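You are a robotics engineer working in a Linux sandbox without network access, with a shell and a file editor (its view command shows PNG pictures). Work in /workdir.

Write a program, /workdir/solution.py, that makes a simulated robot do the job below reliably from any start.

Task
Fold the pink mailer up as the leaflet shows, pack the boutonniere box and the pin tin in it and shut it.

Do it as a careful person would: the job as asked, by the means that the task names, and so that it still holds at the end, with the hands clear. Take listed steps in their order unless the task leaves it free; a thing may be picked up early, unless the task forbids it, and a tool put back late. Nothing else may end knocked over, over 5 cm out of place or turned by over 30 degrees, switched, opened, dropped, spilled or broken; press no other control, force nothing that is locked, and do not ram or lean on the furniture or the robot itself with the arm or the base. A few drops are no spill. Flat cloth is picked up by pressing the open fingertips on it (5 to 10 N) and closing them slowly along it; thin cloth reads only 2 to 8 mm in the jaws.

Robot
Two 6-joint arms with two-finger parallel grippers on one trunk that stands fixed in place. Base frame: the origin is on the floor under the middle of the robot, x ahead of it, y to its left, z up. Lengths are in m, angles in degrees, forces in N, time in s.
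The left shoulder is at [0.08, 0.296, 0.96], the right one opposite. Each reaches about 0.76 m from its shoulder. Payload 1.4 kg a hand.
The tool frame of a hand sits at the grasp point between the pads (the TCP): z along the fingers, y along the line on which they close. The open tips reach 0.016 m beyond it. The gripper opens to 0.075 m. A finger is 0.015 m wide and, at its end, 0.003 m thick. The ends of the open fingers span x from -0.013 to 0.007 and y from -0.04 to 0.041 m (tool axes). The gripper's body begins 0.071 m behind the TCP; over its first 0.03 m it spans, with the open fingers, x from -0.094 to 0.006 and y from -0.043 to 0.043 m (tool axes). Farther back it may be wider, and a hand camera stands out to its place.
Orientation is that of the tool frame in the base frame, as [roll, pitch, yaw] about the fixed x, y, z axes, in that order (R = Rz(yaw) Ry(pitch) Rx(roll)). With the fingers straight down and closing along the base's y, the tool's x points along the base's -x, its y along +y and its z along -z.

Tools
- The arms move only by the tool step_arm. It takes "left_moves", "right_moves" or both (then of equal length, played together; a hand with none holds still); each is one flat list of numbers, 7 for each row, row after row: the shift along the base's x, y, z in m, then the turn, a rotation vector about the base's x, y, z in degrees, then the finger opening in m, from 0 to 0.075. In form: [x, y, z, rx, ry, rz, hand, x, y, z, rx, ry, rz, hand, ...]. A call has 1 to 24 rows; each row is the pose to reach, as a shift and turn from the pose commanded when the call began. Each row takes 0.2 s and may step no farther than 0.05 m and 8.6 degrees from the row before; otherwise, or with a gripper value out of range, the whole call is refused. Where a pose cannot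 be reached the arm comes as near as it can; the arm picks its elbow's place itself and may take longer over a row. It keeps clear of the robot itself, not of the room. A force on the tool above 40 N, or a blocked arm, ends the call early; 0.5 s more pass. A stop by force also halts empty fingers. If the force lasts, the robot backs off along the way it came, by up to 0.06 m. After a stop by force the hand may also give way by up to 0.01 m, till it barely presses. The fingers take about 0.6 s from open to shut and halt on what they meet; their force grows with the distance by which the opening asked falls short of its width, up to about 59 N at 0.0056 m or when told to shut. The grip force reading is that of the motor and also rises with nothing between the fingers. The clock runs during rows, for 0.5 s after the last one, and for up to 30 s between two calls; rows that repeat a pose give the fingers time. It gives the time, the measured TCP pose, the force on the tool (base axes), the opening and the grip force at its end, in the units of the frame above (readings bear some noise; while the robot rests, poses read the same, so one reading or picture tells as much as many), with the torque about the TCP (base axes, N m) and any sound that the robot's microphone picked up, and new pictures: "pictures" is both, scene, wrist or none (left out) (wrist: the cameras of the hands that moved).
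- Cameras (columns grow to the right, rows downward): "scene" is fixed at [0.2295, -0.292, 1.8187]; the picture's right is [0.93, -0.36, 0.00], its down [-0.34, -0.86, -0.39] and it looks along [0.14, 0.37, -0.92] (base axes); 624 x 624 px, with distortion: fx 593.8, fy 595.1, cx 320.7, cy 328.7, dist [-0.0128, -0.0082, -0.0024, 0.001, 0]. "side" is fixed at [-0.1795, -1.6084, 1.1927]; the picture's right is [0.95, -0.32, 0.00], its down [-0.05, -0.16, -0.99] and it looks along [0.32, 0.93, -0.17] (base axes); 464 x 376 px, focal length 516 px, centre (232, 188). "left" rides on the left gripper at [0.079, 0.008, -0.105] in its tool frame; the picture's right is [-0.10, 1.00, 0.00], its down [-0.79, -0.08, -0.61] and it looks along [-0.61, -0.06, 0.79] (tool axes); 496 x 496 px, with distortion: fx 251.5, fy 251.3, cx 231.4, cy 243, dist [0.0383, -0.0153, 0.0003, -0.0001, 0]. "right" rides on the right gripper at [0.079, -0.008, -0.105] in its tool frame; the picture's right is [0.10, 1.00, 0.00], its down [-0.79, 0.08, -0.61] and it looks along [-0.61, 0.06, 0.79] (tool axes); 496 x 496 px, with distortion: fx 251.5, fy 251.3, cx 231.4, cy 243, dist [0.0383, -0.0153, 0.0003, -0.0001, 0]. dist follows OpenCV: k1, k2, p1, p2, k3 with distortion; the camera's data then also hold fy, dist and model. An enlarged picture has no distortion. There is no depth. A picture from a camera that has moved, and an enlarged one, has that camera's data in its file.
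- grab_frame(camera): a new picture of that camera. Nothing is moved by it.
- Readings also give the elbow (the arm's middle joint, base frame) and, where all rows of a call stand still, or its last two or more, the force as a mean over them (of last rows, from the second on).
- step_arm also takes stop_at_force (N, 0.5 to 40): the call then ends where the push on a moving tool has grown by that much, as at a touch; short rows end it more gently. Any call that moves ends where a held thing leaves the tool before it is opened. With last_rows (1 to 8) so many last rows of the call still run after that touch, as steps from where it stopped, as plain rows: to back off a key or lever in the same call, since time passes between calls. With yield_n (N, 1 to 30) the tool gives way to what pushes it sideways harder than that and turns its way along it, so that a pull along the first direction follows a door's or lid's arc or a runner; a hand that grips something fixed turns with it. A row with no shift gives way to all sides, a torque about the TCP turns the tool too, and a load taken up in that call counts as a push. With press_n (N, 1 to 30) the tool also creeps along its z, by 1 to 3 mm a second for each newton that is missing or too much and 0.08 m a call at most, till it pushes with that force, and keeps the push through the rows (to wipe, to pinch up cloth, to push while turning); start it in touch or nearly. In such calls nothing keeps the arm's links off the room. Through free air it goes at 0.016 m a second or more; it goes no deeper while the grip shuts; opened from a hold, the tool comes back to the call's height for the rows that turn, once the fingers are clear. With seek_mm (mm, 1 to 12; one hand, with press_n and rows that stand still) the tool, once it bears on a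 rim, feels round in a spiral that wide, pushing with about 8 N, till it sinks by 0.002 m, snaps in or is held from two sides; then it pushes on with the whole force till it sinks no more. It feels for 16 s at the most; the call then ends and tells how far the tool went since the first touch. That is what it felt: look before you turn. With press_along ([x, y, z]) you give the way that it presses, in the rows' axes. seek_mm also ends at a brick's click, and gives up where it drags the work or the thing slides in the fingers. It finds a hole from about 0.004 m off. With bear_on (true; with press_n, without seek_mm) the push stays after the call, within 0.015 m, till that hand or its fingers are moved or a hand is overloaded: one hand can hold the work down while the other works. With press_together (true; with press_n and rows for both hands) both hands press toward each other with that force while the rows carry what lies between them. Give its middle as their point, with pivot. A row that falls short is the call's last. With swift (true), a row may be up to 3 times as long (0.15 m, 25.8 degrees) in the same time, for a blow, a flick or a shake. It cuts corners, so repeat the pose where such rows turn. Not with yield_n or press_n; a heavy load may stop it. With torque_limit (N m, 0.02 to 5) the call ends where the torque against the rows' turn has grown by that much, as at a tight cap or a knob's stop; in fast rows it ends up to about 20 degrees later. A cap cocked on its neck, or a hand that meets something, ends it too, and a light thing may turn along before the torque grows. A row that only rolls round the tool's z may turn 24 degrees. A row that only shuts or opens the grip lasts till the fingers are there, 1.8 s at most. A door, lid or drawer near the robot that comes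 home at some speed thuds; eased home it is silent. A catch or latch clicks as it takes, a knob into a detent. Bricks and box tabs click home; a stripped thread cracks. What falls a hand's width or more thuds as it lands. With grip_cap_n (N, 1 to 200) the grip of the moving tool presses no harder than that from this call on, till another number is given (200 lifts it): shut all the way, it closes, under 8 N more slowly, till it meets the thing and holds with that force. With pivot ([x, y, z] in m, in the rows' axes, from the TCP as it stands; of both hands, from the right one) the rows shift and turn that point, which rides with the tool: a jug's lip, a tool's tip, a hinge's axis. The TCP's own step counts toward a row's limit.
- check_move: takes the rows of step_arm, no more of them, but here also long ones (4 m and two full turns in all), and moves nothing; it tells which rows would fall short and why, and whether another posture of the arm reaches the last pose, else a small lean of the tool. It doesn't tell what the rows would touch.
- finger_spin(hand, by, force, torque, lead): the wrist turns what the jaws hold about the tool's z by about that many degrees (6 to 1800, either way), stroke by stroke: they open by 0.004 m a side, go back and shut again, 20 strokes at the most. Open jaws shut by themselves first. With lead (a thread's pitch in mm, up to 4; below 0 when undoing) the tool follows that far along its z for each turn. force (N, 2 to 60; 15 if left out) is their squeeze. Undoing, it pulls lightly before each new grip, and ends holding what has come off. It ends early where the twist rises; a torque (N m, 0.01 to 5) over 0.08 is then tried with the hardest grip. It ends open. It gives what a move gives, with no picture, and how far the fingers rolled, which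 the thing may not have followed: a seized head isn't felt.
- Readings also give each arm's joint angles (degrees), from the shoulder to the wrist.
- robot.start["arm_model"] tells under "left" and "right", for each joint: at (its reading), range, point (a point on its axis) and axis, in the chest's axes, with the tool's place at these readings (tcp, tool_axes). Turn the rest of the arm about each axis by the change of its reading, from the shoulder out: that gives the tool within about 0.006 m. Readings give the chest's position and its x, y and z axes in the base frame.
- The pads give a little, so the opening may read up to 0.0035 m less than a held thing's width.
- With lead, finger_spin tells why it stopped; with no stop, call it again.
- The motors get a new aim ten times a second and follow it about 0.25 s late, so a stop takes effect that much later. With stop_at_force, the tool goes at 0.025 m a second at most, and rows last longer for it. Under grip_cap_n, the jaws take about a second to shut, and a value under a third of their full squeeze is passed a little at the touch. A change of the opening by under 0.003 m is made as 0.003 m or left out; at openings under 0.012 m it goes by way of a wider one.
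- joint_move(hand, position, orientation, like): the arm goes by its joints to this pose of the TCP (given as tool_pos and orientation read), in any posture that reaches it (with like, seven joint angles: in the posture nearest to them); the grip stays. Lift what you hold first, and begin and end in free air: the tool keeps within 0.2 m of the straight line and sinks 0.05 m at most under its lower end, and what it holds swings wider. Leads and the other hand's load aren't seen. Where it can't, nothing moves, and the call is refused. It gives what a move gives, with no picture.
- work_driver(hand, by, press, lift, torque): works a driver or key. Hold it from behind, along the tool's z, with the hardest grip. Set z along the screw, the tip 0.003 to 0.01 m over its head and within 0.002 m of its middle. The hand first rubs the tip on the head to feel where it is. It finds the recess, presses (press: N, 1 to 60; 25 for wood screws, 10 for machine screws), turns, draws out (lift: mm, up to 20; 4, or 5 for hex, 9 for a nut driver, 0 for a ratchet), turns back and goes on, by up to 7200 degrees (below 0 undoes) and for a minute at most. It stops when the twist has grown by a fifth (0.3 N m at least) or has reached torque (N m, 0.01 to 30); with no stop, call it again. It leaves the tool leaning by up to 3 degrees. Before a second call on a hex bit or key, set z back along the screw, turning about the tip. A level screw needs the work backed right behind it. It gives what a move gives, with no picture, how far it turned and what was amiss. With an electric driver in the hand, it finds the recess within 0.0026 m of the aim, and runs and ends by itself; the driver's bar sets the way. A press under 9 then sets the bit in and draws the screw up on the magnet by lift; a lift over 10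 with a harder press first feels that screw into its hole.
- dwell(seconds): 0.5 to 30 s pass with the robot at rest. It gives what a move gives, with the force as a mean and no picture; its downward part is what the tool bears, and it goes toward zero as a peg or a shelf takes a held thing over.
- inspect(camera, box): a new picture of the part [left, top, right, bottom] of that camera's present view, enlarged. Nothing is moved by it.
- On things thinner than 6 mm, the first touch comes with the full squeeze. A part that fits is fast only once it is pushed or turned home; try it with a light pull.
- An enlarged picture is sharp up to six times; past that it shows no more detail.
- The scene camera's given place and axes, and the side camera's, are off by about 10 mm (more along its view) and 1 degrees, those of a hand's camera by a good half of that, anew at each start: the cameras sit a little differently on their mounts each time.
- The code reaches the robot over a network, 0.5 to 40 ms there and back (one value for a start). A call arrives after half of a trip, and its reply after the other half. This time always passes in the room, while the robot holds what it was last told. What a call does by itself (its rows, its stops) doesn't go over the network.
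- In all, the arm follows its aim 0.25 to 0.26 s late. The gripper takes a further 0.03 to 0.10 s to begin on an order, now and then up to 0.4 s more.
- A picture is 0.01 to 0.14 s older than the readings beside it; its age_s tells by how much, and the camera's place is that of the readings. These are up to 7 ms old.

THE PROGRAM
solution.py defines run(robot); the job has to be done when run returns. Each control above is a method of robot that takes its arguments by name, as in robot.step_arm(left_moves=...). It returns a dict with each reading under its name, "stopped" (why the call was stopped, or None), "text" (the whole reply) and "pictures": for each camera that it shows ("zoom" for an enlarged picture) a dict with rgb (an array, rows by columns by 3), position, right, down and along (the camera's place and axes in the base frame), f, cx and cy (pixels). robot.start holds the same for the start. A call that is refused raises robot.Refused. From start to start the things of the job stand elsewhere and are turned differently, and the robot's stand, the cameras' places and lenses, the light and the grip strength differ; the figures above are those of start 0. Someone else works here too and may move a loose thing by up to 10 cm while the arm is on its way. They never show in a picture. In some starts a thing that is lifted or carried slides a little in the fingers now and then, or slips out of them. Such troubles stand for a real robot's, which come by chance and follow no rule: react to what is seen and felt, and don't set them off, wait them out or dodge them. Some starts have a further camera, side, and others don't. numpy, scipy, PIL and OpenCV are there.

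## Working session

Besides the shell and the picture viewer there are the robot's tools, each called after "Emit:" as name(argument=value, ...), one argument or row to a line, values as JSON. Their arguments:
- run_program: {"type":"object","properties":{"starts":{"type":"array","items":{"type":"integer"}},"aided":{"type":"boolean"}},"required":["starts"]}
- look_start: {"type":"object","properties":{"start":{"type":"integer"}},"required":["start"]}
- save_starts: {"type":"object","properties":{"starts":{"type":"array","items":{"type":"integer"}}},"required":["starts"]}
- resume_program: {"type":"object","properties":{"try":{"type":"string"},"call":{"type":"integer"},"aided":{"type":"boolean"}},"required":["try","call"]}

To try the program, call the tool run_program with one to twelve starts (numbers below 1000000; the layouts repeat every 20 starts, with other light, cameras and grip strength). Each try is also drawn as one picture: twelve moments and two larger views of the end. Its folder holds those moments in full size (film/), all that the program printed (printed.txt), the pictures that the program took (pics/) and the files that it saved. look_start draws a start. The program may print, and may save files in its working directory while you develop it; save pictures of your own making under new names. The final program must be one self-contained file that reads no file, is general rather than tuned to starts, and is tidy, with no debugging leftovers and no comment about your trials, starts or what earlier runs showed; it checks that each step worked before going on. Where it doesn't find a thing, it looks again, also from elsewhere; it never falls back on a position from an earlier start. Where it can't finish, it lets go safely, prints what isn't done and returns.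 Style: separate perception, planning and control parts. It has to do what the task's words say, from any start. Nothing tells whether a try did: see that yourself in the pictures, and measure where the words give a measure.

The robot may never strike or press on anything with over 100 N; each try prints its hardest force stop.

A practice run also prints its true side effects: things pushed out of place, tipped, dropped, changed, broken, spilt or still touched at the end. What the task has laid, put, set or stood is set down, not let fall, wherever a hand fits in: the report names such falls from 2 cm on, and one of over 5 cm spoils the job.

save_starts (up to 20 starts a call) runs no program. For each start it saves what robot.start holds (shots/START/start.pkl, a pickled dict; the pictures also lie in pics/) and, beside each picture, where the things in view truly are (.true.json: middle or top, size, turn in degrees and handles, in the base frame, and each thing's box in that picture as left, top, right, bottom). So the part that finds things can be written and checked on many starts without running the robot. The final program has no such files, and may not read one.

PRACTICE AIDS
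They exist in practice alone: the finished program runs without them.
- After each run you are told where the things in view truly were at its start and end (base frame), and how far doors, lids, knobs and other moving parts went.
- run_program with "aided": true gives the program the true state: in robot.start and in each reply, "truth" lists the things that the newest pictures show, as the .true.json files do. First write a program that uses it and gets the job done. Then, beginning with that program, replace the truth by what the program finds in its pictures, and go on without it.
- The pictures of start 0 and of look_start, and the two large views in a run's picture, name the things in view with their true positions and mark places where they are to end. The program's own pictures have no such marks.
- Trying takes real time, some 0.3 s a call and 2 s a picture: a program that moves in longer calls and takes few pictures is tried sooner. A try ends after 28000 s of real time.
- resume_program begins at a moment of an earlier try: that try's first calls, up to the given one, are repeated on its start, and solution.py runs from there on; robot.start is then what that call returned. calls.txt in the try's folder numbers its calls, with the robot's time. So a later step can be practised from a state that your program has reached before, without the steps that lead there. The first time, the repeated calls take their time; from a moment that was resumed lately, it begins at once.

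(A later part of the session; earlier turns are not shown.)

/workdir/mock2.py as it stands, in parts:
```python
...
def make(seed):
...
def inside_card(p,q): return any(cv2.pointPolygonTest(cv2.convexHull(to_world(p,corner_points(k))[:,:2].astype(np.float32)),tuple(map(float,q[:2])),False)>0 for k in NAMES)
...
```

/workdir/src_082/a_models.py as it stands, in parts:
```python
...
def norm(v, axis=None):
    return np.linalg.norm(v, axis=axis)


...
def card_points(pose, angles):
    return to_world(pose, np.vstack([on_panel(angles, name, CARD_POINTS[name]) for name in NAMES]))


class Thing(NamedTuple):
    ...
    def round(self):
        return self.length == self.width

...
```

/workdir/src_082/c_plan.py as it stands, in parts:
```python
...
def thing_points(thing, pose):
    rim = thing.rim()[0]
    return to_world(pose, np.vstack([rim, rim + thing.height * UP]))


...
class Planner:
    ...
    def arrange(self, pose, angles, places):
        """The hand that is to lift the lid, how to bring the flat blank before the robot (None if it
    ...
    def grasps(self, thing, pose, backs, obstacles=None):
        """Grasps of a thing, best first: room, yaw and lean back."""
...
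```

```bash
cd /workdir; sed -n 1,470p src/e_job.py
```

```text
from d_control import *

# ======================================================================================
# The job
# ======================================================================================


class Unfinished(Exception):
    """A step could not be done."""


class OutOfReach(Unfinished):
    """No grasp of a thing is to be had where it lies."""


class Hands:
    """What all steps share: looking, going out and back, holding the card down, trying again."""

    def __init__(self, robot):
        self.belief = Belief({hand: Chain(robot.start, hand) for hand in SIDE})
        self.arms, self.eyes = Arms(robot, self.belief), Eyes(robot, self.belief)
        self.planner, self.holder = None, None

    def angle(self, hinge):
        return self.belief.angles[hinge]

    def about(self, hinge, doubt):
        return self.angle(hinge), self.angle(hinge) - doubt, self.angle(hinge) + doubt

    def picture(self, camera):
        return self.eyes.whole(camera, self.arms.reply)

    def look(self, *hands, shift=2.5, **doubts):
        return self.eyes.look(self.arms.reply, ["scene", *hands], shift, doubts)

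    def glance(self, hand, shift=0.7, **doubts):
        return self.eyes.look(self.arms.reply, [hand], shift, doubts)[0]

    def withdraw(self, *hands):
        """Up, and out to where the hand's camera overlooks the mailer."""
        ways, middle = {}, self.planner.home[1] if self.planner else 0
        for hand in hands:
            station = Aim(vec(380, middle + 225 * SIDE[hand], 175), jaws_along(hand, 35, 10), OPEN)
            ways[hand] = self.arms.way_over(hand, station, 175, WORLD)
        self.arms.play(ways, grip_cap_n=200)
        for hand in hands:
            self.arms.resync(hand)
            self.arms.trail[hand] = [self.arms.sent[hand]]

    def approach(self, hand, aim, height=150.0):
        """Go to an aim near the card and check from there that the card lies as believed."""
        self.arms.over(hand, aim, height)
        self.arms.move(hand, [aim] * 2)
        before = self.belief.pose
        self.glance(hand)
        if norm((self.belief.pose - before) * [1, 1, 3]) > 20:
            raise Blocked("the mailer has moved")

    @contextmanager
    def holding(self, hand, aim, force, lead_in=25.0, height=150.0):
        """Keep the card from sliding: a shut finger comes in along its axis and presses on it."""
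        aim = aim._replace(tip=aim.tip + standoff(aim.axes, UP))
        self.approach(hand, aim.back(lead_in), height)
        self.arms.move(hand, [aim.back(15)], step=12)
        aim = self.arms.touch(hand, aim)
        with self.pressing(hand, aim, force):
            yield
        self.arms.move(hand, [aim.plus(0, 0, 8).back(lead_in)], step=20)
        self.withdraw(hand)

    @contextmanager
    def pressing(self, hand, aim, force):
        force = vec(*force)
        self.arms.move(hand, [aim.pushing(force * k) for k in (0.25, 0.5, 0.75, 1)], step=6)
        self.holder = hand
        yield
        self.holder = None
        self.arms.move(hand, [aim.pushing(force * k) for k in (0.75, 0.5, 0.25, 0)], step=6)
        if not aim.width:
            self.arms.move(hand, [aim.plus(0, 0, 8)], step=5)

    def back_off(self, *hands):
        """After a mishap: the working hand goes back the way it came, then the one that holds."""
        for hand in sorted(hands, key=lambda hand: hand == self.holder):
            self.arms.retreat(hand)
        if self.holder in hands:
            self.holder = None

    def achieve(self, what, hand, act, check, good, enough=None, tries=3):
        """Act and look till the result is good; after the last try, enough will do."""
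        start = self.belief.pose
        for _ in range(tries):
            if good():
                return
            if self.holder and not near_pose(self.belief.pose, start, 11, 4.5):
                raise Blocked("the mailer has slid from under the hand")
            try:
                act()
            except Blocked:
                self.back_off(hand)
            check()
        if not (enough or good)():
            raise Unfinished(what)

    def bend(self, what, hand, act, hinge, doubt, good, enough, **others):
        """Work a hinge till it rests at an angle that is good, or in the end at least enough."""
        self.achieve(what, hand, act, lambda: self.look(hand, **{hinge: doubt}, **others),
                     lambda: self.angle(hinge) >= good, lambda: self.angle(hinge) >= enough)


class Job(Hands):
    def __init__(self, robot):
        super().__init__(robot)
        self.places, self.first, self.stray = {}, LEFT, None

    def steps(self):
        return [
            ("find the mailer", self.survey),
            ("slide the mailer before the robot", self.position),
            ("lift the lid", self.lift_lid),
            ("loosen the walls from the table", self.loosen_walls),
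            ("fold up the back wall", self.back_wall),
            ("fold up the front wall", self.front_wall),
            ("fold in the first two ears", self.first_ears),
            ("fold in the other ears and roll the first side wall", self.first_side),
            ("roll the second side wall", self.second_side),
            ("pack the boutonniere box", lambda: self.pack(BOX)),
            ("pack the pin tin", lambda: self.pack(TIN)),
            ("fold in the lid's wings", self.wings),
            ("tuck in and shut the lid", self.shut),
        ]

    # ---- Looking round

    def stand_aside(self):
        ways = {}
        for hand, s in SIDE.items():
            p, R, _ = self.arms.sent[hand]
            ways[hand] = [(vec(*p[:2], max(p[2], 965)), R, OPEN), (vec(170, 600 * s, 990), rz(60 * s) @ DOWN, OPEN)]
        self.arms.play(ways)

    def come_in(self):
        self.arms.play({hand: [(vec(360, 200 * s, 970), DOWN, OPEN)] for hand, s in SIDE.items()})

    def calibrate(self):
        """Show both hands' cameras the blank from several postures. Returns how well it fitted."""
        views = {hand: [] for hand in SIDE}
        for x, y, z, jaws, lean in [(360, 140, 130, jaws_across, (0, 0)), (420, 120, 70, jaws_across, (25, 10)),
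                                    (400, 160, 90, jaws_across, (5, 45)), (420, 120, 150, jaws_along, (45, 0)),
                                    (360, 140, 70, jaws_along, (25, 25)), (380, 160, 70, jaws_along, (5, 0))]:
            self.arms.play({hand: [(*Aim(vec(x, y * s, z), jaws(hand, *lean)).tool(WORLD), OPEN)] * 2
                            for hand, s in SIDE.items()}, picture=True)
            for hand in SIDE:
                views[hand].append(View(hand, self.arms.reply["pictures"][hand], self.arms.reply))
        for hand in SIDE:
            self.belief.see_fingertips(views[hand])
        shares = [[self.belief.see(view) for view in pair] for pair in zip(*views.values())]
        return np.median(shares, 0).min()

    def survey(self):
        blank = self.belief.clone()
        for _ in range(3):
            self.belief.adopt(blank)
            self.stand_aside()
            scene = self.picture("scene")
            self.belief.expect_pose(vec(400, 0, 0), 50, 20)
            self.belief.expect_pose(self.belief.search(scene, range(-180, 180, 5)), 12, 3)
            share = self.belief.see(scene)
            self.look(shift=0)
            self.come_in()
            if share > 0.4 and self.calibrate() > 0.5:
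                break
            self.withdraw(*SIDE)
        else:
            raise Unfinished("the flat mailer is not to be seen")
        self.withdraw(*SIDE)
        self.belief.place(scene)
        covers = [to_world(self.belief.pose, corner_points(name)) for name in NAMES]
        for thing in (BOX, TIN):
            self.places[thing] = find_thing(scene, thing, (450, 60), (320, 480))
            if self.places[thing] is None:
                self.locate(thing)
            covers.append(thing_points(thing, self.places[thing]))
        self.planner = Planner(self.belief, Room(scene, covers))
        self.look(*SIDE)

    def seek(self, camera, thing, middle, span):
        """A thing's place in a new picture, or None. What looks like it among the flowers is not it."""
        place, room = find_thing(self.picture(camera), thing, middle, span), self.planner and self.planner.room
        return None if place is None or room and room.read(room.distance, place) < -8 else place

    def locate(self, thing):
        """Find the box or the tin on the table: as the arms stand, with them aside, then by hand."""
        hand, table = thing.packer, ((450, 60), (320, 480))
        place = self.seek("scene", thing, *table)
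        if place is None:
            self.stand_aside()
            place = self.seek("scene", thing, *table)
            self.come_in()
            for x, y in ((400, 300), (310, 300), (500, 300), (400, 150)):
                if place is None:
                    self.arms.move(hand, [Aim(vec(x, y * SIDE[hand], 230), jaws_across(hand), OPEN)] * 2, WORLD)
                    place = self.seek(hand, thing, (x + 40, y * SIDE[hand]), (200, 200))
            self.withdraw(*SIDE)
        if place is None:
            raise Unfinished(f"the {thing.name} is not to be seen")
        self.places[thing] = place

    # ---- Carrying the box and the tin

    def holds(self, thing):
        return abs(self.arms.width(thing.packer) - thing.width) < 5

    def pick(self, thing, backs, least=-25):
        """Take a thing from the table with one of some leans back, in a grasp that leaves at least
        so much room, and lift it a little. Returns the grasp and its lean back. Where the hand's
        camera cannot make the thing out, a second look from above has to do."""
        hand, arms, checked, draws = thing.packer, self.arms, False, [0, 8, -10]
        for _ in range(8):
            place, card = self.places[thing], raised(self.belief.pose, self.belief.angles)
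            choices = [choice for choice in self.planner.grasps(thing, place, backs, card)[:5] if choice[0] > least]
            drawing = None if choices and choices[0][0] > 12 else self.planner.drawing(thing, place, card)
            if drawing and draws:
                self.draw_in(thing, *drawing, draws.pop(0))
                continue
            if not choices:
                self.withdraw(hand)
                raise OutOfReach(f"the {thing.name} is out of reach")
            reached = (c for c in choices if arms.can_reach(hand, grasp(thing, place, *c[1:]), 175, WORLD))
            _, yaw, back = next(reached, choices[0])
            above = grasp(thing, place, yaw, back).plus(0, 0, 55)
            arms.over(hand, above, 175, WORLD)
            arms.move(hand, [above] * 2, WORLD)
            view = self.picture(hand)
            self.belief.see(view)
            seen = find_thing(view, thing, place[:2], (50, 50))
            if seen is None and checked:
                seen = place
            if seen is not None:
                self.places[thing], turn = seen, wrap(seen[2] - place[2], 180)
                if norm(seen[:2] - place[:2]) > 25 or abs(turn) > 15:
                    continue
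                aim = grasp(thing, seen, yaw + turn, back)
                arms.move(hand, [aim.plus(0, 0, 35), aim.plus(0, 0, 6)], WORLD, step=12)
                arms.settle(hand, aim, WORLD)
                arms.jaws(hand, thing.width - 16, 15)
                aim = aim._replace(jaws=thing.width - 16)
                if self.holds(thing):
                    arms.move(hand, [aim.plus(0, 0, 18)], WORLD, step=10)
                if self.holds(thing):
                    return aim, back
                arms.jaws(hand, OPEN)
            self.withdraw(hand)
            self.locate(thing)
            checked = norm(self.places[thing][:2] - place[:2]) < 8
        raise Unfinished(f"the {thing.name} could not be picked up")

    def draw_in(self, thing, aim, way, beyond):
        """Press the fingertips on a thing that lies too far out, so far beyond its middle, and draw it nearer."""
        hand, arms = thing.packer, self.arms
        arms.over(hand, aim.plus(0, 0, 30), 120, WORLD)
        aim = arms.touch(hand, aim.plus(*way / norm(way) * -beyond), WORLD)
        pressed, eased = aim.pushing((0, 0, -9)), aim.plus(*way * 0.9)
        arms.move(hand, [pressed, pressed.plus(*way), eased, eased.plus(0, 0, 35)], WORLD, step=8)
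        self.withdraw(hand)
        self.look()
        self.locate(thing)

    def set_down(self, thing, aim, frame=None):
        """Lower a carried thing and let go. Returns whether it was still in the fingers."""
        hand, arms = thing.packer, self.arms
        aim = aim._replace(jaws=thing.width - 16)
        if self.holds(thing):
            arms.resync(hand)
            arms.move(hand, [aim.plus(0, 0, 12)], frame, step=12)
            arms.settle(hand, aim.plus(0, 0, 1), frame)
        held = self.holds(thing)
        arms.jaws(hand, thing.width + 8)
        arms.move(hand, [aim.opened(thing.width + 8).plus(0, 0, 85)], frame, step=12)
        self.withdraw(hand)
        return held

    def park(self, thing, spot):
        """Move a thing out of the way of the folding, to where it can be packed from."""
        hand = thing.packer
        backs = [back for back in (-25, 0, 20, 35) if self.planner.grasps(thing, spot, [back])[0][0] > 0]
        aim, back = self.pick(thing, backs or [35])
        end = grasp(thing, spot, self.planner.grasps(thing, spot, [back])[0][1], back)._replace(jaws=aim.jaws)
        self.arms.move(hand, [aim.plus(0, 0, 22), end.plus(0, 0, 22)], WORLD, step=20, turn=6)
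        self.places[thing] = spot
        if not self.set_down(thing, end, WORLD):
            self.locate(thing)

    def pack(self, thing):
        """A thing that has no good grasp where it lies is first set down at a handier place."""
        for attempt in range(5):
            place = self.places[thing]
            self.recentre(self.planner.way_for(thing, place))
            try:
                aim, _ = self.pick(thing, [35], -6 if attempt < 3 else -25)
            except OutOfReach:
                if norm(self.places[thing][:2] - place[:2]) < 20:
                    self.park(thing, next(self.planner.parking(thing), place))
                continue
            held = self.carry_in(thing, aim)
            scene = self.look()[0]
            if held:
                return
            seen = find_thing(scene, thing, self.belief.pose[:2], (40, 60), CARD)
            if seen is not None:
                self.stray = vec(*to_local(self.belief.pose, seen)[:2], seen[2] - self.belief.pose[2])
                return
            self.locate(thing)
        raise Unfinished(f"the {thing.name} is not in the mailer")

    def carry_in(self, thing, grip):
        """Bring a thing low beside the mailer, lift it over the wall and set it down inside.
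        Returns whether it stayed in the fingers."""
        hand, arms, end = thing.packer, self.arms, berth(thing, self.stray)
        beside = end._replace(tip=vec(-8, 225 * SIDE[hand], thing.hold + 25))
        outward = max(0, 225 - SIDE[hand] * to_local(self.belief.pose, grip.tip)[1]) * SIDE[hand]
        way = [arms.row_for(hand, grip.plus(0, y, 25), WORLD) for y in (0, outward)]
        arms.play({hand: [*way, arms.row_for(hand, beside)]}, 20, 6)
        self.look()
        if not self.holds(thing):
            arms.jaws(hand, OPEN)
            self.withdraw(hand)
            return False
        height = thing.hold + 83.5
        arms.move(hand, [beside.level(height), end.plus(-6, 0, 0).level(height)], step=20)
        return self.set_down(thing, end)

    # ---- Placing the flat blank

    def prise(self, flap, good=17):
        """Bend a flat flap up far enough for a finger to get under it."""
        _, back, hand = self.planner.prise(flap, self.belief.pose, self.belief.angles)
        (path, span), arms, top = prise_path(flap, hand, back), self.arms, 34

        def act():
            self.approach(hand, path(-2.5).plus(0, 0, 35), 60 if arms.here(hand).tip[2] < 100 else 150)
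            z = arms.touch(hand, path(-2.5)).tip[2]

            def at(roll, width, jaws, force=20):
                return path(roll).level(z)._replace(width=width, jaws=jaws, force=(0, 0, -force))

            arms.move(hand, [at(-2.5, OPEN, OPEN, 10), at(-2.5, OPEN, OPEN)])
            arms.move(hand, [at(-2.5, span, span - 8)] * 5, grip_cap_n=10)
            width, roll = arms.width(hand), -2.5
            if width > span - 6:
                arms.move(hand, [at(a, width - a / 25, span - 14) for a in np.linspace(roll, top, 7)[1:]])
                arms.wait(4)
                roll = top
            rolls = np.linspace(roll, min(roll, top - 20), 4)
            arms.move(hand, [at(roll, 70, OPEN)] * 2 + [at(a, OPEN, OPEN, f) for a, f in zip(rolls[1:], (12, 6, 0))],
                      grip_cap_n=200)
            arms.move(hand, [at(rolls[-1], OPEN, OPEN, 0).plus(0, 0, 4)], step=4)
            arms.move(hand, [path(rolls[-1]).plus(0, 0, 30)] + [path(-2.5).plus(0, 0, 55)] * 2, step=15)
            arms.resync(hand)

        if self.angle(flap) < good:
            self.achieve("a flap does not come off the table", hand, act,
                         lambda: self.look(hand, **{flap: (min(self.angle(flap) + 9, 22), 0, 34)}),
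                         lambda: self.angle(flap) >= good, lambda: self.angle(flap) >= RAISED, tries=4)
            self.withdraw(hand)

    def scoop(self, flap, back):
        """Take a raised side flap by its faces. Returns whether it is in the jaws."""
        hand, arms, s = side_of(flap), self.arms, SIDE[side_of(flap)]

        def at(u, *shift):
            aim = scoop_path(flap, self.angle(flap), back)(u).plus(*shift)
            return aim.riding(PANELS[flap][0], {}, self.belief.angles)

        self.approach(hand, at(0, 0, 28 * s, 25))
        arms.settle(hand, at(0, 0, 28 * s, 1))
        arms.move(hand, [at(u, 0, 0, 0) for u in np.linspace(0, 1, 6)], step=5)
        return 1 < arms.jaws(hand, 0, 25) < 7

    def drag(self, slide):
        """Slide the mailer along the table by a flap."""
        hand, arms, flap = side_of(slide.flap), self.arms, slide.flap
        for _ in range(2 if self.scoop(flap, slide.hold_back) else 0):
            held, start = arms.here(hand), self.belief.pose
            arms.resync(hand)
            arms.play({hand: [arms.row_for(hand, held, pose) for pose in glide(start, slide.goal, 6)]}, 10, 2.5)
            self.belief.expect_pose(slide.goal, 8, 4)
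            self.look(**{flap: (40, 20, 52)})
            if self.lies_at(slide.goal, 6, 2):
                break
        arms.jaws(hand, 8)
        path = scoop_path(flap, 20, slide.hold_back)
        arms.move(hand, [path(u) for u in (0.75, 0.5, 0.25, 0)] + [path(0).plus(0, 35 * SIDE[hand], 3)], step=6)
        self.withdraw(hand)
        self.look(*SIDE, shift=6, **{flap: (24, 0, 40)})

    def lies_at(self, goal, shift, turn):
        return near_pose(self.belief.pose, goal, shift, turn)

    def position(self):
        for _ in range(5):
            self.first, slide, moves = self.planner.arrange(self.belief.pose, self.belief.angles, self.places)
            for thing, spot in moves.items():
                self.park(thing, spot)
            if slide is None:
                return
            self.prise(slide.flap)
            self.drag(slide)
            for thing, place in self.places.items():
                seen = self.seek("scene", thing, place[:2], (120, 120))
                self.places[thing] = place if seen is None else seen
        raise Unfinished("the blank does not lie where it can be folded")

    # ---- Back and front wall

    def swing_lid(self, top, seconds, rest):
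        """Push the lid from behind to an angle, hold it there, and let it come back to rest."""
        hand, arms, wall = self.first, self.arms, self.angle("B")
        path, beside, start = behind_lid(hand, wall)
        self.approach(hand, beside.level(max(beside.tip[2], 40)))
        arms.settle(hand, beside)
        arms.move(hand, [path(a) for a in np.linspace(start, max(start, wall - 12), 4)], step=10)
        lead = arms.follow(hand, path, [*np.linspace(wall, top, 10), top, top], most=32)
        arms.wait(seconds)
        arms.ease_back(hand, path, np.linspace(top - 9, rest - 22, 9), lead)
        arms.move(hand, [path(rest - 22).plus(0, 135 * SIDE[hand], 0)], step=20)
        self.belief.loosen(lBE=3, rBE=3)
        self.withdraw(hand)

    def lift_lid(self):
        """The lid is lifted by a wing till it stays ajar, then pushed on from behind. That gives
        the back wall its first crease. A side flap is raised beforehand, as a handle for later."""
        hand, arms, s = self.first, self.arms, SIDE[self.first]
        wing = hand[0] + "W"

        def lift():
            back, top = self.planner.lift(wing, self.belief.pose)
            if self.scoop(wing, back):
                path = lift_path(arms.here(hand), wing, self.belief.angles)
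                arms.resync(hand)
                lead = arms.follow(hand, path, np.linspace(self.angle("B") + 8, top, 9), most=12)
                arms.wait(8)
                arms.ease_back(hand, path, np.linspace(top - 9, top / 2 - 8, 5), lead)
            arms.jaws(hand, 24)
            arms.move(hand, [arms.here(hand).back(60)], step=8)
            self.withdraw(hand)
            self.belief.loosen(**dict.fromkeys(("L", "K", "lBE", "rBE", OTHER[hand][0] + "W"), 2))

        if self.angle("B") < 18:
            if max(self.angle("lI"), self.angle("rI")) < RAISED:
                self.prise(OTHER[hand][0] + "I")
            self.prise(wing)
        if self.angle("B") < 40:
            hold = Aim(vec(-18, -18 * s, CARD), jaws_along(OTHER[hand], 14, 17))
            with self.holding(OTHER[hand], hold, (0, 0, -20)):
                self.bend("the lid does not stay ajar", hand, lift, "B", (27, 0, 50), 18, 14, **{wing: (32, 0, 56)})
                self.bend("the lid does not stay up", hand, lambda: self.swing_lid(108, 5, 52),
                          "B", (52, 10, 76), 40, 34, **{wing: (32, 0, 56)})

    def bring_out(self, x, shift, turn):
        """Slide the mailer by a side flap to a distance before the robot, if it is so far off that."""
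        goal = self.planner.farthest(self.belief.pose, vec(x, *self.planner.home[1:]), self.belief.angles)
        goal[0] = max(goal[0], x - 20)
        for _ in range(3):
            if not self.lies_at(goal, shift, turn):
                flaps = [flap for flap in ("lI", "rI") if self.angle(flap) >= RAISED] or ("lI", "rI")
                slide = self.planner.slides(self.belief.pose, goal, self.belief.angles, flaps)[0][1]
                self.prise(slide.flap, RAISED)
                self.drag(slide)
```

```bash
cd /workdir; cat mock2.py; cat t_arr2.py
```

```text
import sys; A=sys.argv[1:]; sys.argv=['x','1']
import mock; from mock import *
def draw(s,t,aim,way,beyond): d0(s,t,aim,way,beyond); mock.M.ev.append('draw '+t.name[:3]); s.places[t]=s.places[t]+vec(*way[:2]*.85,0)
Job.draw_in=draw
def touch(s,h,aim,frame=None): s.move(h,[aim],frame); return aim
Arms.touch=touch
def drag(s,sl): mock.M.ev.append('drag '+sl.flap); sl0(s,sl)
Job.drag=drag
pk0=Job.park
def park(s,t,spot): mock.M.ev.append(f'park {t.name[:3]}{spot.astype(int).tolist()}'); pk0(s,t,spot)
Job.park=park
def make(seed):
    rng=np.random.default_rng(seed); job=lay.job_of(seed%20); R=job.planner.room; p0=job.belief.pose; sup=R.distances(R.bare); flat=job.belief.angles
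    job.planner=Planner(job.belief,R)
    while 1:
        p=vec(p0[0]+rng.uniform(-25,25),p0[1]+rng.uniform(-70,70),rng.uniform(-39,39)); card=card_points(p,flat)
        if -90<p[1]<205 and R.clearance(card).min()>12 and card[:,0].min()>R.front-15 and card[:,1].min()>R.right+15: break
    job.belief.x[:3]=p
    for t,(a,b) in ((BOX,(-345,-180)),(TIN,(190,470))):
        for _ in range(5000):
            q=vec(rng.uniform(240,650),p[1]+rng.uniform(a,b),0 if t.round else rng.uniform(-90,90)); P=thing_points(t,q)
            if q[1]<470 and R.read(sup,P).min()>12 and norm(P[:,None,:2]-card[None,:,:2],2).min()>10 and norm(q[:2]-job.belief.chains[t.packer].points[1,:2])<585 and not inside_card(p,q): break
        job.places[t]=q
    return job
def inside_card(p,q): return any(cv2.pointPolygonTest(cv2.convexHull(to_world(p,corner_points(k))[:,:2].astype(np.float32)),tuple(map(float,q[:2])),False)>0 for k in NAMES)
def stand(job):
    for k in HINGES: job.belief.expect(k,{'T':80,'I':99,'W':0}.get(k[-1],0 if k in 'LK' else 90),.5)
    job.belief.expect_pose(job.planner.home,1,1)
def one(seed,stages):
    job=make(seed); M=mock.M=Mock(job); M.looks=0; M.ev=[]; job.arms.robot=job.eyes.robot=M; t=time.time()
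    head=f"#{seed} {job.belief.pose.round()} "+' '.join(str(v.round()) for v in job.places.values()); bad=[]
    for i,(name,step) in enumerate(job.steps()):
        if i not in stages: continue
        if i==9 and 8 not in stages: stand(job)
        M.worst={}; M.stage=i
        try: job.do(step)
        except Unfinished as e: bad.append(f'UNFINISHED {i} {e}'); break
        except Exception as e: bad.append(f'CRASH {i} {traceback.format_exc()[-300:]}'); break
        for k,v in M.worst.items():
            v={a:b for a,b in v.items() if b[0]<({'IK':-8,'jt':-99,'blockcard':-4,'ands':20,'card':0,'board':0,'room':-4,'blockroom':-4}.get(a[1:],2))}
            if v: bad.append(f"{i} {k.split('>',1)[-1]} "+' '.join(f'{a}:{b[0]}' for a,b in v.items()))
    print(re.sub(r'\.| +(?= )','',head),job.first[0],' '.join(M.ev),f'cpu{time.time()-t:.0f}',*['\n     '+b for b in bad],flush=True)
if __name__=='__main__':
    stages=eval(A[0])
    for s in eval(A[1]): one(s,stages)
import sys; S=sys.argv[1:]; sys.argv=sys.argv[:1]
from mock2 import *
for n in map(int,S):
    job=make(n); P=job.planner; pose=job.belief.pose; angles=job.belief.angles
    goal=P.farthest(pose,vec(LID_PLACE,*P.home[1:]),{}); print('#',n,pose,goal,'right edge',P.room.right)
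    for lifter in SIDE:
        lr=P.lid_room(lifter,goal)
        for room,sl in P.slides(pose,goal,angles,[lifter[0]+'W','lI','rI']):
            area=P.work_area(pose,sl,lifter); pr=P.prise(sl.flap,pose,angles); path=scoop_path(sl.flap,20,sl.hold_back)
            print('  ',lifter,round(lr),sl[:4],round(room),'prise',round(pr[0]),'hold',[round(P.margin(side_of(sl.flap),a,pl)) for pl in (pose,goal) for a in (scoop_entry(sl.flap,20,sl.hold_back),path(1))],{t.name[:3]:next(P.parking(t,area),None) for t,p in job.places.items() if not P.may_stay(t,p,area)})
```

```bash
cd /workdir; cat > t_half.py <<'E'
import sys; S=sys.argv[1:]; sys.argv=sys.argv[:1]
from mock2 import *
for n in map(int,S):
    job=make(n); P=job.planner; pose=job.belief.pose; angles=job.belief.angles
    lifter,slide,moves=P.arrange(pose,angles,job.places); print('#',n,pose,lifter,slide and slide[:4],{t.name[:3]:(job.places[t].round(),s) for t,s in moves.items()})
    for t,spot in moves.items():
        for u in np.linspace(0,1,6):
            q=job.places[t]+(spot-job.places[t])*[u,u,u>0]
            card=card_points(pose,angles); d=norm(thing_points(t,q)[:,None,:2]-card[None,:,:2],2).min()
            print('   ',t.name[:3],q.round(),'card',round(d),inside_card(pose,q),[(b,)+tuple(np.round(P.grasps(t,q,[b])[0][:2]).astype(int).tolist()) for b in (-25,-12,0,10,20,35)])
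E
OMP_NUM_THREADS=1 python3 t_half.py 141 142 170 178 111
```

```text
# 141 [421.1  99.4 -38.9] right ('rW', 'left', 38, 8) {'bou': (array([ 314., -157.,   18.]), array([ 648., -247.,    0.]))}
    bou [ 314. -157.   18.] card 24 False [(-25, 25, 18), (-12, 33, 18), (0, 31, 18), (10, 8, 18), (20, -12, 18), (35, -27, 18)]
    bou [ 381. -175.    0.] card 50 False [(-25, 7, 0), (-12, 34, 0), (0, 34, 0), (10, 35, 0), (20, 35, 0), (35, 31, 0)]
    bou [ 448. -193.    0.] card 38 False [(-25, -87, 0), (-12, 17, 0), (0, 34, 0), (10, 35, 0), (20, 35, 0), (35, 34, 0)]
    bou [ 515. -211.    0.] card 56 False [(-25, -85, 0), (-12, -47, 0), (0, 15, 0), (10, 35, 0), (20, 35, 0), (35, 34, 0)]
    bou [ 581. -229.    0.] card 75 False [(-25, -101, 0), (-12, -69, 0), (0, -38, 0), (10, -3, 0), (20, 35, 0), (35, 34, 0)]
    bou [ 648. -247.    0.] card 94 False [(-25, -153, 0), (-12, -133, 0), (0, -100, 0), (10, -58, 0), (20, -16, 0), (35, 34, 0)]
# 142 [313.7 -20.   26.7] right ('rI', 'right', 10, 8) {'bou': (array([ 254., -225.,   -9.]), array([ 660., -223.,    0.])), 'pin': (array([470., 251.,   0.]), array([540., 215.,   0.]))}
    bou [ 254. -225.   -9.] card 17 False [(-25, 32, -9), (-12, -3, -9), (0, -27, -9), (10, -27, -9), (20, -26, -9), (35, -27, -9)]
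    bou [ 335. -224.    0.] card 2 False [(-25, 27, 0), (-12, 34, 0), (0, 34, 0), (10, 29, 0), (20, 9, 0), (35, -14, 0)]
    bou [ 416. -224.    0.] card 1 False [(-25, -26, 0), (-12, 34, 0), (0, 34, 0), (10, 35, 0), (20, 35, 0), (35, 34, 0)]
    bou [ 498. -224.    0.] card 6 False [(-25, -97, 0), (-12, -66, 0), (0, 34, 0), (10, 35, 0), (20, 35, 0), (35, 34, 0)]
    bou [ 579. -223.    0.] card 75 False [(-25, -100, 0), (-12, -61, 0), (0, -31, 0), (10, 0, 0), (20, 35, 0), (35, 34, 0)]
    bou [ 660. -223.    0.] card 156 False [(-25, -161, 0), (-12, -140, 0), (0, -111, 0), (10, -69, 0), (20, -27, 0), (35, 32, 0)]
    pin [470. 251.   0.] card 45 False [(-25, 31, -80), (-12, 31, -80), (0, 32, -80), (10, 33, -20), (20, 34, 40), (35, 34, 0)]
    pin [484. 244.   0.] card 47 False [(-25, 30, -100), (-12, 31, -80), (0, 30, -100), (10, 31, -40), (20, 33, 40), (35, 34, 0)]
    pin [498. 237.   0.] card 51 False [(-25, 30, -100), (-12, 28, -80), (0, 29, -80), (10, 29, 80), (20, 33, 60), (35, 34, 20)]
    pin [512. 229.   0.] card 40 False [(-25, 23, -100), (-12, 24, -80), (0, 24, -100), (10, 24, -100), (20, 29, 0), (35, 33, 40)]
    pin [526. 222.   0.] card 31 False [(-25, 13, -100), (-12, 13, -100), (0, 10, -100), (10, 13, -80), (20, 24, 0), (35, 33, 40)]
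    pin [540. 215.   0.] card 24 False [(-25, -1, -100), (-12, 0, -100), (0, 0, -100), (10, 0, 100), (20, 8, 20), (35, 30, 0)]
# 170 [342.1 120.6  28. ] left ('rI', 'right', 10, 8) {'bou': (array([ 252., -215.,   29.]), array([ 564., -247.,    0.]))}
    bou [ 252. -215.   29.] card 132 False [(-25, 28, 29), (-12, -4, 29), (0, -28, 29), (10, -27, 29), (20, -27, 29), (35, -27, 29)]
    bou [ 314. -222.    0.] card 110 False [(-25, 34, 0), (-12, 34, 0), (0, 32, 0), (10, 8, 0), (20, -13, 0), (35, -26, 0)]
    bou [ 377. -228.    0.] card 106 False [(-25, 13, 0), (-12, 34, 0), (0, 34, 0), (10, 35, 0), (20, 35, 0), (35, 27, 0)]
    bou [ 439. -234.    0.] card 112 False [(-25, -95, 0), (-12, 25, 0), (0, 34, 0), (10, 35, 0), (20, 35, 0), (35, 34, 0)]
    bou [ 502. -241.    0.] card 132 False [(-25, -95, 0), (-12, -64, 0), (0, 34, 0), (10, 35, 0), (20, 35, 0), (35, 34, 0)]
    bou [ 564. -247.    0.] card 171 False [(-25, -93, 0), (-12, -51, 0), (0, -14, 0), (10, 18, 0), (20, 35, 0), (35, 34, 0)]
# 178 [289.2  -5.3   7.4] left ('lW', 'left', 30, 8) {'bou': (array([ 429., -230.,   14.]), array([ 564., -247.,    0.])), 'pin': (array([383., 443.,   0.]), array([552., 311.,   0.]))}
    bou [ 429. -230.   14.] card 13 False [(-25, -36, 14), (-12, 33, 14), (0, 34, 14), (10, 34, 14), (20, 35, 14), (35, 34, 14)]
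    bou [ 456. -233.    0.] card 43 False [(-25, -86, 0), (-12, 26, 0), (0, 34, 0), (10, 35, 0), (20, 35, 0), (35, 34, 0)]
    bou [ 483. -237.    0.] card 70 False [(-25, -81, 0), (-12, 6, 0), (0, 34, 0), (10, 35, 0), (20, 35, 0), (35, 34, 0)]
    bou [ 510. -240.    0.] card 97 False [(-25, -73, 0), (-12, -37, 0), (0, 27, 0), (10, 35, 0), (20, 35, 0), (35, 34, 0)]
    bou [ 537. -244.    0.] card 107 False [(-25, -75, 0), (-12, -33, 0), (0, -5, 0), (10, 20, 0), (20, 35, 0), (35, 34, 0)]
    bou [ 564. -247.    0.] card 114 False [(-25, -85, 0), (-12, -56, 0), (0, -25, 0), (10, -12, 0), (20, 16, 0), (35, 34, 0)]
    pin [383. 443.   0.] card 209 False [(-25, 23, -60), (-12, 14, 40), (0, 2, 40), (10, 7, 20), (20, -5, 20), (35, -11, 80)]
    pin [416. 417.   0.] card 198 False [(-25, 32, -60), (-12, 32, 60), (0, 34, 20), (10, 33, 20), (20, 34, 20), (35, 32, 80)]
    pin [450. 390.   0.] card 195 False [(-25, 31, -60), (-12, 33, -40), (0, 34, 0), (10, 34, 20), (20, 34, 20), (35, 34, 20)]
    pin [484. 364.   0.] card 188 False [(-25, 31, -80), (-12, 32, -60), (0, 34, 0), (10, 35, 0), (20, 35, 0), (35, 34, 0)]
    pin [518. 337.   0.] card 166 False [(-25, 30, 100), (-12, 31, -80), (0, 32, -60), (10, 35, 0), (20, 35, 0), (35, 34, 0)]
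    pin [552. 311.   0.] card 152 False [(-25, 28, 100), (-12, 31, -100), (0, 29, -100), (10, 27, 0), (20, 35, 0), (35, 34, 0)]
# 111 [283.4 -28.7   0.5] left ('lW', 'left', 30, 8) {'bou': (array([ 510., -247.,  -70.]), array([ 564., -247.,    0.])), 'pin': (array([567., 433.,   0.]), array([636., 239.,   0.]))}
    bou [ 510. -247.  -70.] card 44 False [(-25, 30, 110), (-12, 32, -70), (0, 32, -70), (10, 32, -70), (20, 33, -70), (35, 32, -70)]
    bou [ 521. -247.    0.] card 64 False [(-25, -76, 0), (-12, -35, 0), (0, 15, 0), (10, 35, 0), (20, 35, 0), (35, 34, 0)]
    bou [ 531. -247.    0.] card 64 False [(-25, -76, 0), (-12, -34, 0), (0, 5, 0), (10, 35, 0), (20, 35, 0), (35, 34, 0)]
    bou [ 542. -247.    0.] card 65 False [(-25, -79, 0), (-12, -37, 0), (0, -18, 0), (10, 35, 0), (20, 35, 0), (35, 34, 0)]
    bou [ 553. -247.    0.] card 68 False [(-25, -83, 0), (-12, -46, 0), (0, -11, 0), (10, 27, 0), (20, 35, 0), (35, 34, 0)]
    bou [ 564. -247.    0.] card 72 False [(-25, -88, 0), (-12, -57, 0), (0, -21, 0), (10, 17, 0), (20, 35, 0), (35, 34, 0)]
    pin [567. 433.   0.] card 311 False [(-25, -11, -80), (-12, -24, -60), (0, -36, 0), (10, -27, 0), (20, -33, 20), (35, -17, 100)]
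    pin [581. 394.   0.] card 279 False [(-25, 10, -100), (-12, -13, -100), (0, -24, -60), (10, -5, 0), (20, 4, 0), (35, 18, 80)]
    pin [595. 355.   0.] card 248 False [(-25, -32, -80), (-12, 2, -100), (0, -10, -100), (10, -8, 0), (20, 32, 0), (35, 33, 0)]
    pin [608. 316.   0.] card 219 False [(-25, -16, 100), (-12, -14, -100), (0, -26, -100), (10, -18, 0), (20, 21, 0), (35, 34, 0)]
    pin [622. 278.   0.] card 195 False [(-25, -19, 100), (-12, -20, 100), (0, -30, 100), (10, -31, 0), (20, 7, 0), (35, 34, 0)]
    pin [636. 239.   0.] card 176 False [(-25, -24, 100), (-12, -31, 100), (0, -41, 100), (10, -47, 0), (20, -6, -20), (35, 34, 0)]
```

```bash
cd /workdir; OMP_NUM_THREADS=1 python3 t_arr2.py 120 146 166 179 106; sed -n 76,135p src/c_plan.py
```

```text
# 120 [393.3 137.8  37.4] [370. -10.   0.] right edge -268.0
   left 48 ('lW', 'left', 20, 0) -20 prise 29 hold [-20, -16, -11, 3] {'bou': array([ 564., -235.,    0.])}
   left 48 ('rI', 'right', 20, 16) -26 prise 29 hold [-24, -23, 51, 51] {'bou': array([ 564., -235.,    0.])}
   left 48 ('lI', 'left', -10, 16) -28 prise 15 hold [-26, -26, 24, 48] {'bou': array([ 564., -235.,    0.])}
   right 47 ('rI', 'right', 20, 16) -26 prise 29 hold [-24, -23, 51, 51] {'bou': None}
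   right 47 ('lI', 'left', -10, 16) -28 prise 15 hold [-26, -26, 24, 48] {'bou': None}
   right 47 ('rW', 'left', 38, 16) -168 prise 23 hold [-166, -159, 76, 78] {'bou': None}
# 146 [408.1 174.9  38.7] [370. -10.   0.] right edge -268.0
   left 46 ('lW', 'left', 20, 0) -20 prise 29 hold [-20, -17, -1, 1] {'bou': array([ 564., -235.,    0.]), 'pin': array([372., 383.,   0.])}
   left 46 ('lI', 'left', 0, 16) -28 prise 12 hold [-26, -26, 26, 51] {'bou': array([ 564., -235.,    0.]), 'pin': array([372., 383.,   0.])}
   left 46 ('rI', 'right', 30, 16) -64 prise 27 hold [-62, -52, 51, 51] {'bou': array([ 564., -235.,    0.]), 'pin': array([372., 383.,   0.])}
   right 48 ('lI', 'left', 0, 16) -28 prise 12 hold [-26, -26, 26, 51] {'bou': None, 'pin': array([372., 383.,   0.])}
   right 48 ('rI', 'right', 30, 16) -64 prise 27 hold [-62, -52, 51, 51] {'bou': None, 'pin': array([372., 383.,   0.])}
   right 48 ('rW', 'left', 38, 16) -200 prise 23 hold [-198, -191, 74, 76] {'bou': None, 'pin': array([372., 383.,   0.])}
# 166 [431.2 170.6  34.5] [345. -10.   0.] right edge -268.0
   left 46 ('lW', 'left', 30, 8) 1 prise 27 hold [2, 4, 65, 66] {'bou': array([ 564., -235.,    0.])}
   left 46 ('lI', 'left', 10, 16) -34 prise 25 hold [-32, -23, 24, 26] {'bou': array([ 564., -235.,    0.])}
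   left 46 ('rI', 'right', 30, 16) -51 prise 27 hold [-49, -43, 26, 26] {'bou': array([ 564., -235.,    0.])}
   right 48 ('lI', 'left', 10, 16) -34 prise 25 hold [-32, -23, 24, 26] {'bou': array([ 660., -223.,   30.])}
   right 48 ('rI', 'right', 30, 16) -51 prise 27 hold [-49, -43, 26, 26] {'bou': array([ 660., -223.,   30.])}
   right 48 ('rW', 'left', 38, 16) -196 prise 11 hold [-194, -189, 84, 88] {'bou': array([ 660., -223.,   30.])}
# 179 [411.9 181.7  36. ] [370. -10.   0.] right edge -276.0
   left 48 ('lW', 'left', 20, 8) -20 prise 29 hold [-19, -16, 41, 42] {'bou': array([ 564., -235.,    0.]), 'pin': array([384., 383.,   0.])}
   left 48 ('lI', 'left', -10, 16) -28 prise 26 hold [-26, -26, 51, 51] {'bou': array([ 564., -235.,    0.])}
   left 48 ('rI', 'right', 30, 16) -50 prise 27 hold [-48, -39, 51, 51] {'bou': array([ 564., -235.,    0.])}
   right 44 ('lI', 'left', -10, 16) -28 prise 26 hold [-26, -26, 51, 51] {'bou': array([ 648., -247.,    0.])}
   right 44 ('rI', 'right', 30, 16) -50 prise 27 hold [-48, -39, 51, 51] {'bou': array([ 648., -247.,    0.])}
   right 44 ('rW', 'left', 38, 16) -191 prise 23 hold [-189, -183, 74, 76] {'bou': array([ 648., -247.,    0.])}
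# 106 [426.4 147.8  37.1] [365. -10.   0.] right edge -268.0
   left 46 ('lW', 'left', 30, 0) 0 prise 27 hold [1, 3, 4, 6] {'bou': array([ 564., -235.,    0.])}
   left 46 ('lI', 'left', 0, 16) -28 prise 28 hold [-26, -25, 25, 46] {'bou': array([ 564., -235.,    0.])}
   left 46 ('rI', 'right', 30, 16) -69 prise 27 hold [-67, -50, 46, 46] {'bou': array([ 564., -235.,    0.])}
   right 48 ('lI', 'left', 0, 16) -28 prise 28 hold [-26, -25, 25, 46] {'bou': None}
   right 48 ('rI', 'right', 30, 16) -69 prise 27 hold [-67, -50, 46, 46] {'bou': None}
   right 48 ('rW', 'left', 38, 16) -198 prise 6 hold [-196, -190, 79, 81] {'bou': None}
# ---- Fingertip paths. Pads stick to card, so each path follows the arc of what it touches.


def prise_path(flap, hand, back):
    """One fingertip stands inside a flat flap's hinge, the other pinches the flap's cut edge,
    and the hand rolls about the first. Gives the path over the roll, and the span pinched."""
    if flap == "F":
        stand, out, axes, span = (-51.5, 45 * SIDE[hand]), vec(-1, 0, 0), jaws_along(hand, 10), 69.5
    else:
        s = SIDE[side_of(flap)]
        stand, span = ((187, 63.5 * s), 69.3) if flap[1] == "W" else ((0, 153.5 * s), 68.7)
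        out, axes = vec(0, s, 0), jaws_across(hand, back)
    finger = -int(np.sign(axes[:, 1] @ out))

    def path(roll):
        return Aim(vec(*stand, CARD + 6 * abs(axes[2, 0])), rotation(np.cross(out, UP) * roll) @ axes, OPEN, finger)
    return path, span


def scoop_path(flap, angle, back):
    """The lower finger goes under a raised side flap and lifts it between the closing jaws."""
    hand = side_of(flap)
    s, axes = SIDE[hand], jaws_across(hand, back, 50)
    edge = vec(187, 132.8 * s, 0) if flap[1] == "W" else vec(0, 222.2 * s, 0)
    depth = np.clip((on_panel({flap: angle}, flap, edge)[2] - 8) / sin(40), 6, 24)

    def path(u):
        now = angle + (40 - angle) * u
        tip = on_panel({flap: now}, flap, edge) - depth * vec(0, s * cos(40), sin(40))
        return Aim(tip, axes, 30 - 26 * u, s)
    return path


def scoop_entry(flap, angle, back):
    return scoop_path(flap, angle, back)(0).plus(0, 28 * SIDE[side_of(flap)], 25)


def lift_path(held, wing, angles):
    """The hand that holds a wing swings the lid about the back wall's hinge."""
    before = angles | {wing: 40}

    def path(a):
        return held.riding(wing, before, {"B": a, wing: np.interp(a, [25, 45, 70], [40, 56, 32])})
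    return path


def behind_lid(hand, wall):
    """A shut finger behind a lid that leans at an angle, round the back wall's hinge: the path,
    the place beside the lid from which it comes in, and the angle at which it starts. That is
    low, so that the hand's body passes under the raised wing."""
    radius, start = 102 if wall < 40 else 85, min(wall - 9, 20) if wall < 70 else wall - 40

    def path(a):
        return Aim(vec(56.4 + radius * cos(a) + 7 * sin(a), 64 * SIDE[hand], radius * sin(a) - 3 * cos(a)),
                   jaws_across(hand, 9, np.interp(a, [11, 17, 45], [62, 66, 55])))
    return path, path(start).plus(0, 111 * SIDE[hand], 0), start


def front_path(hand, angle):
    """The nearer finger under the front wall's edge, then on its face, round its hinge."""
```

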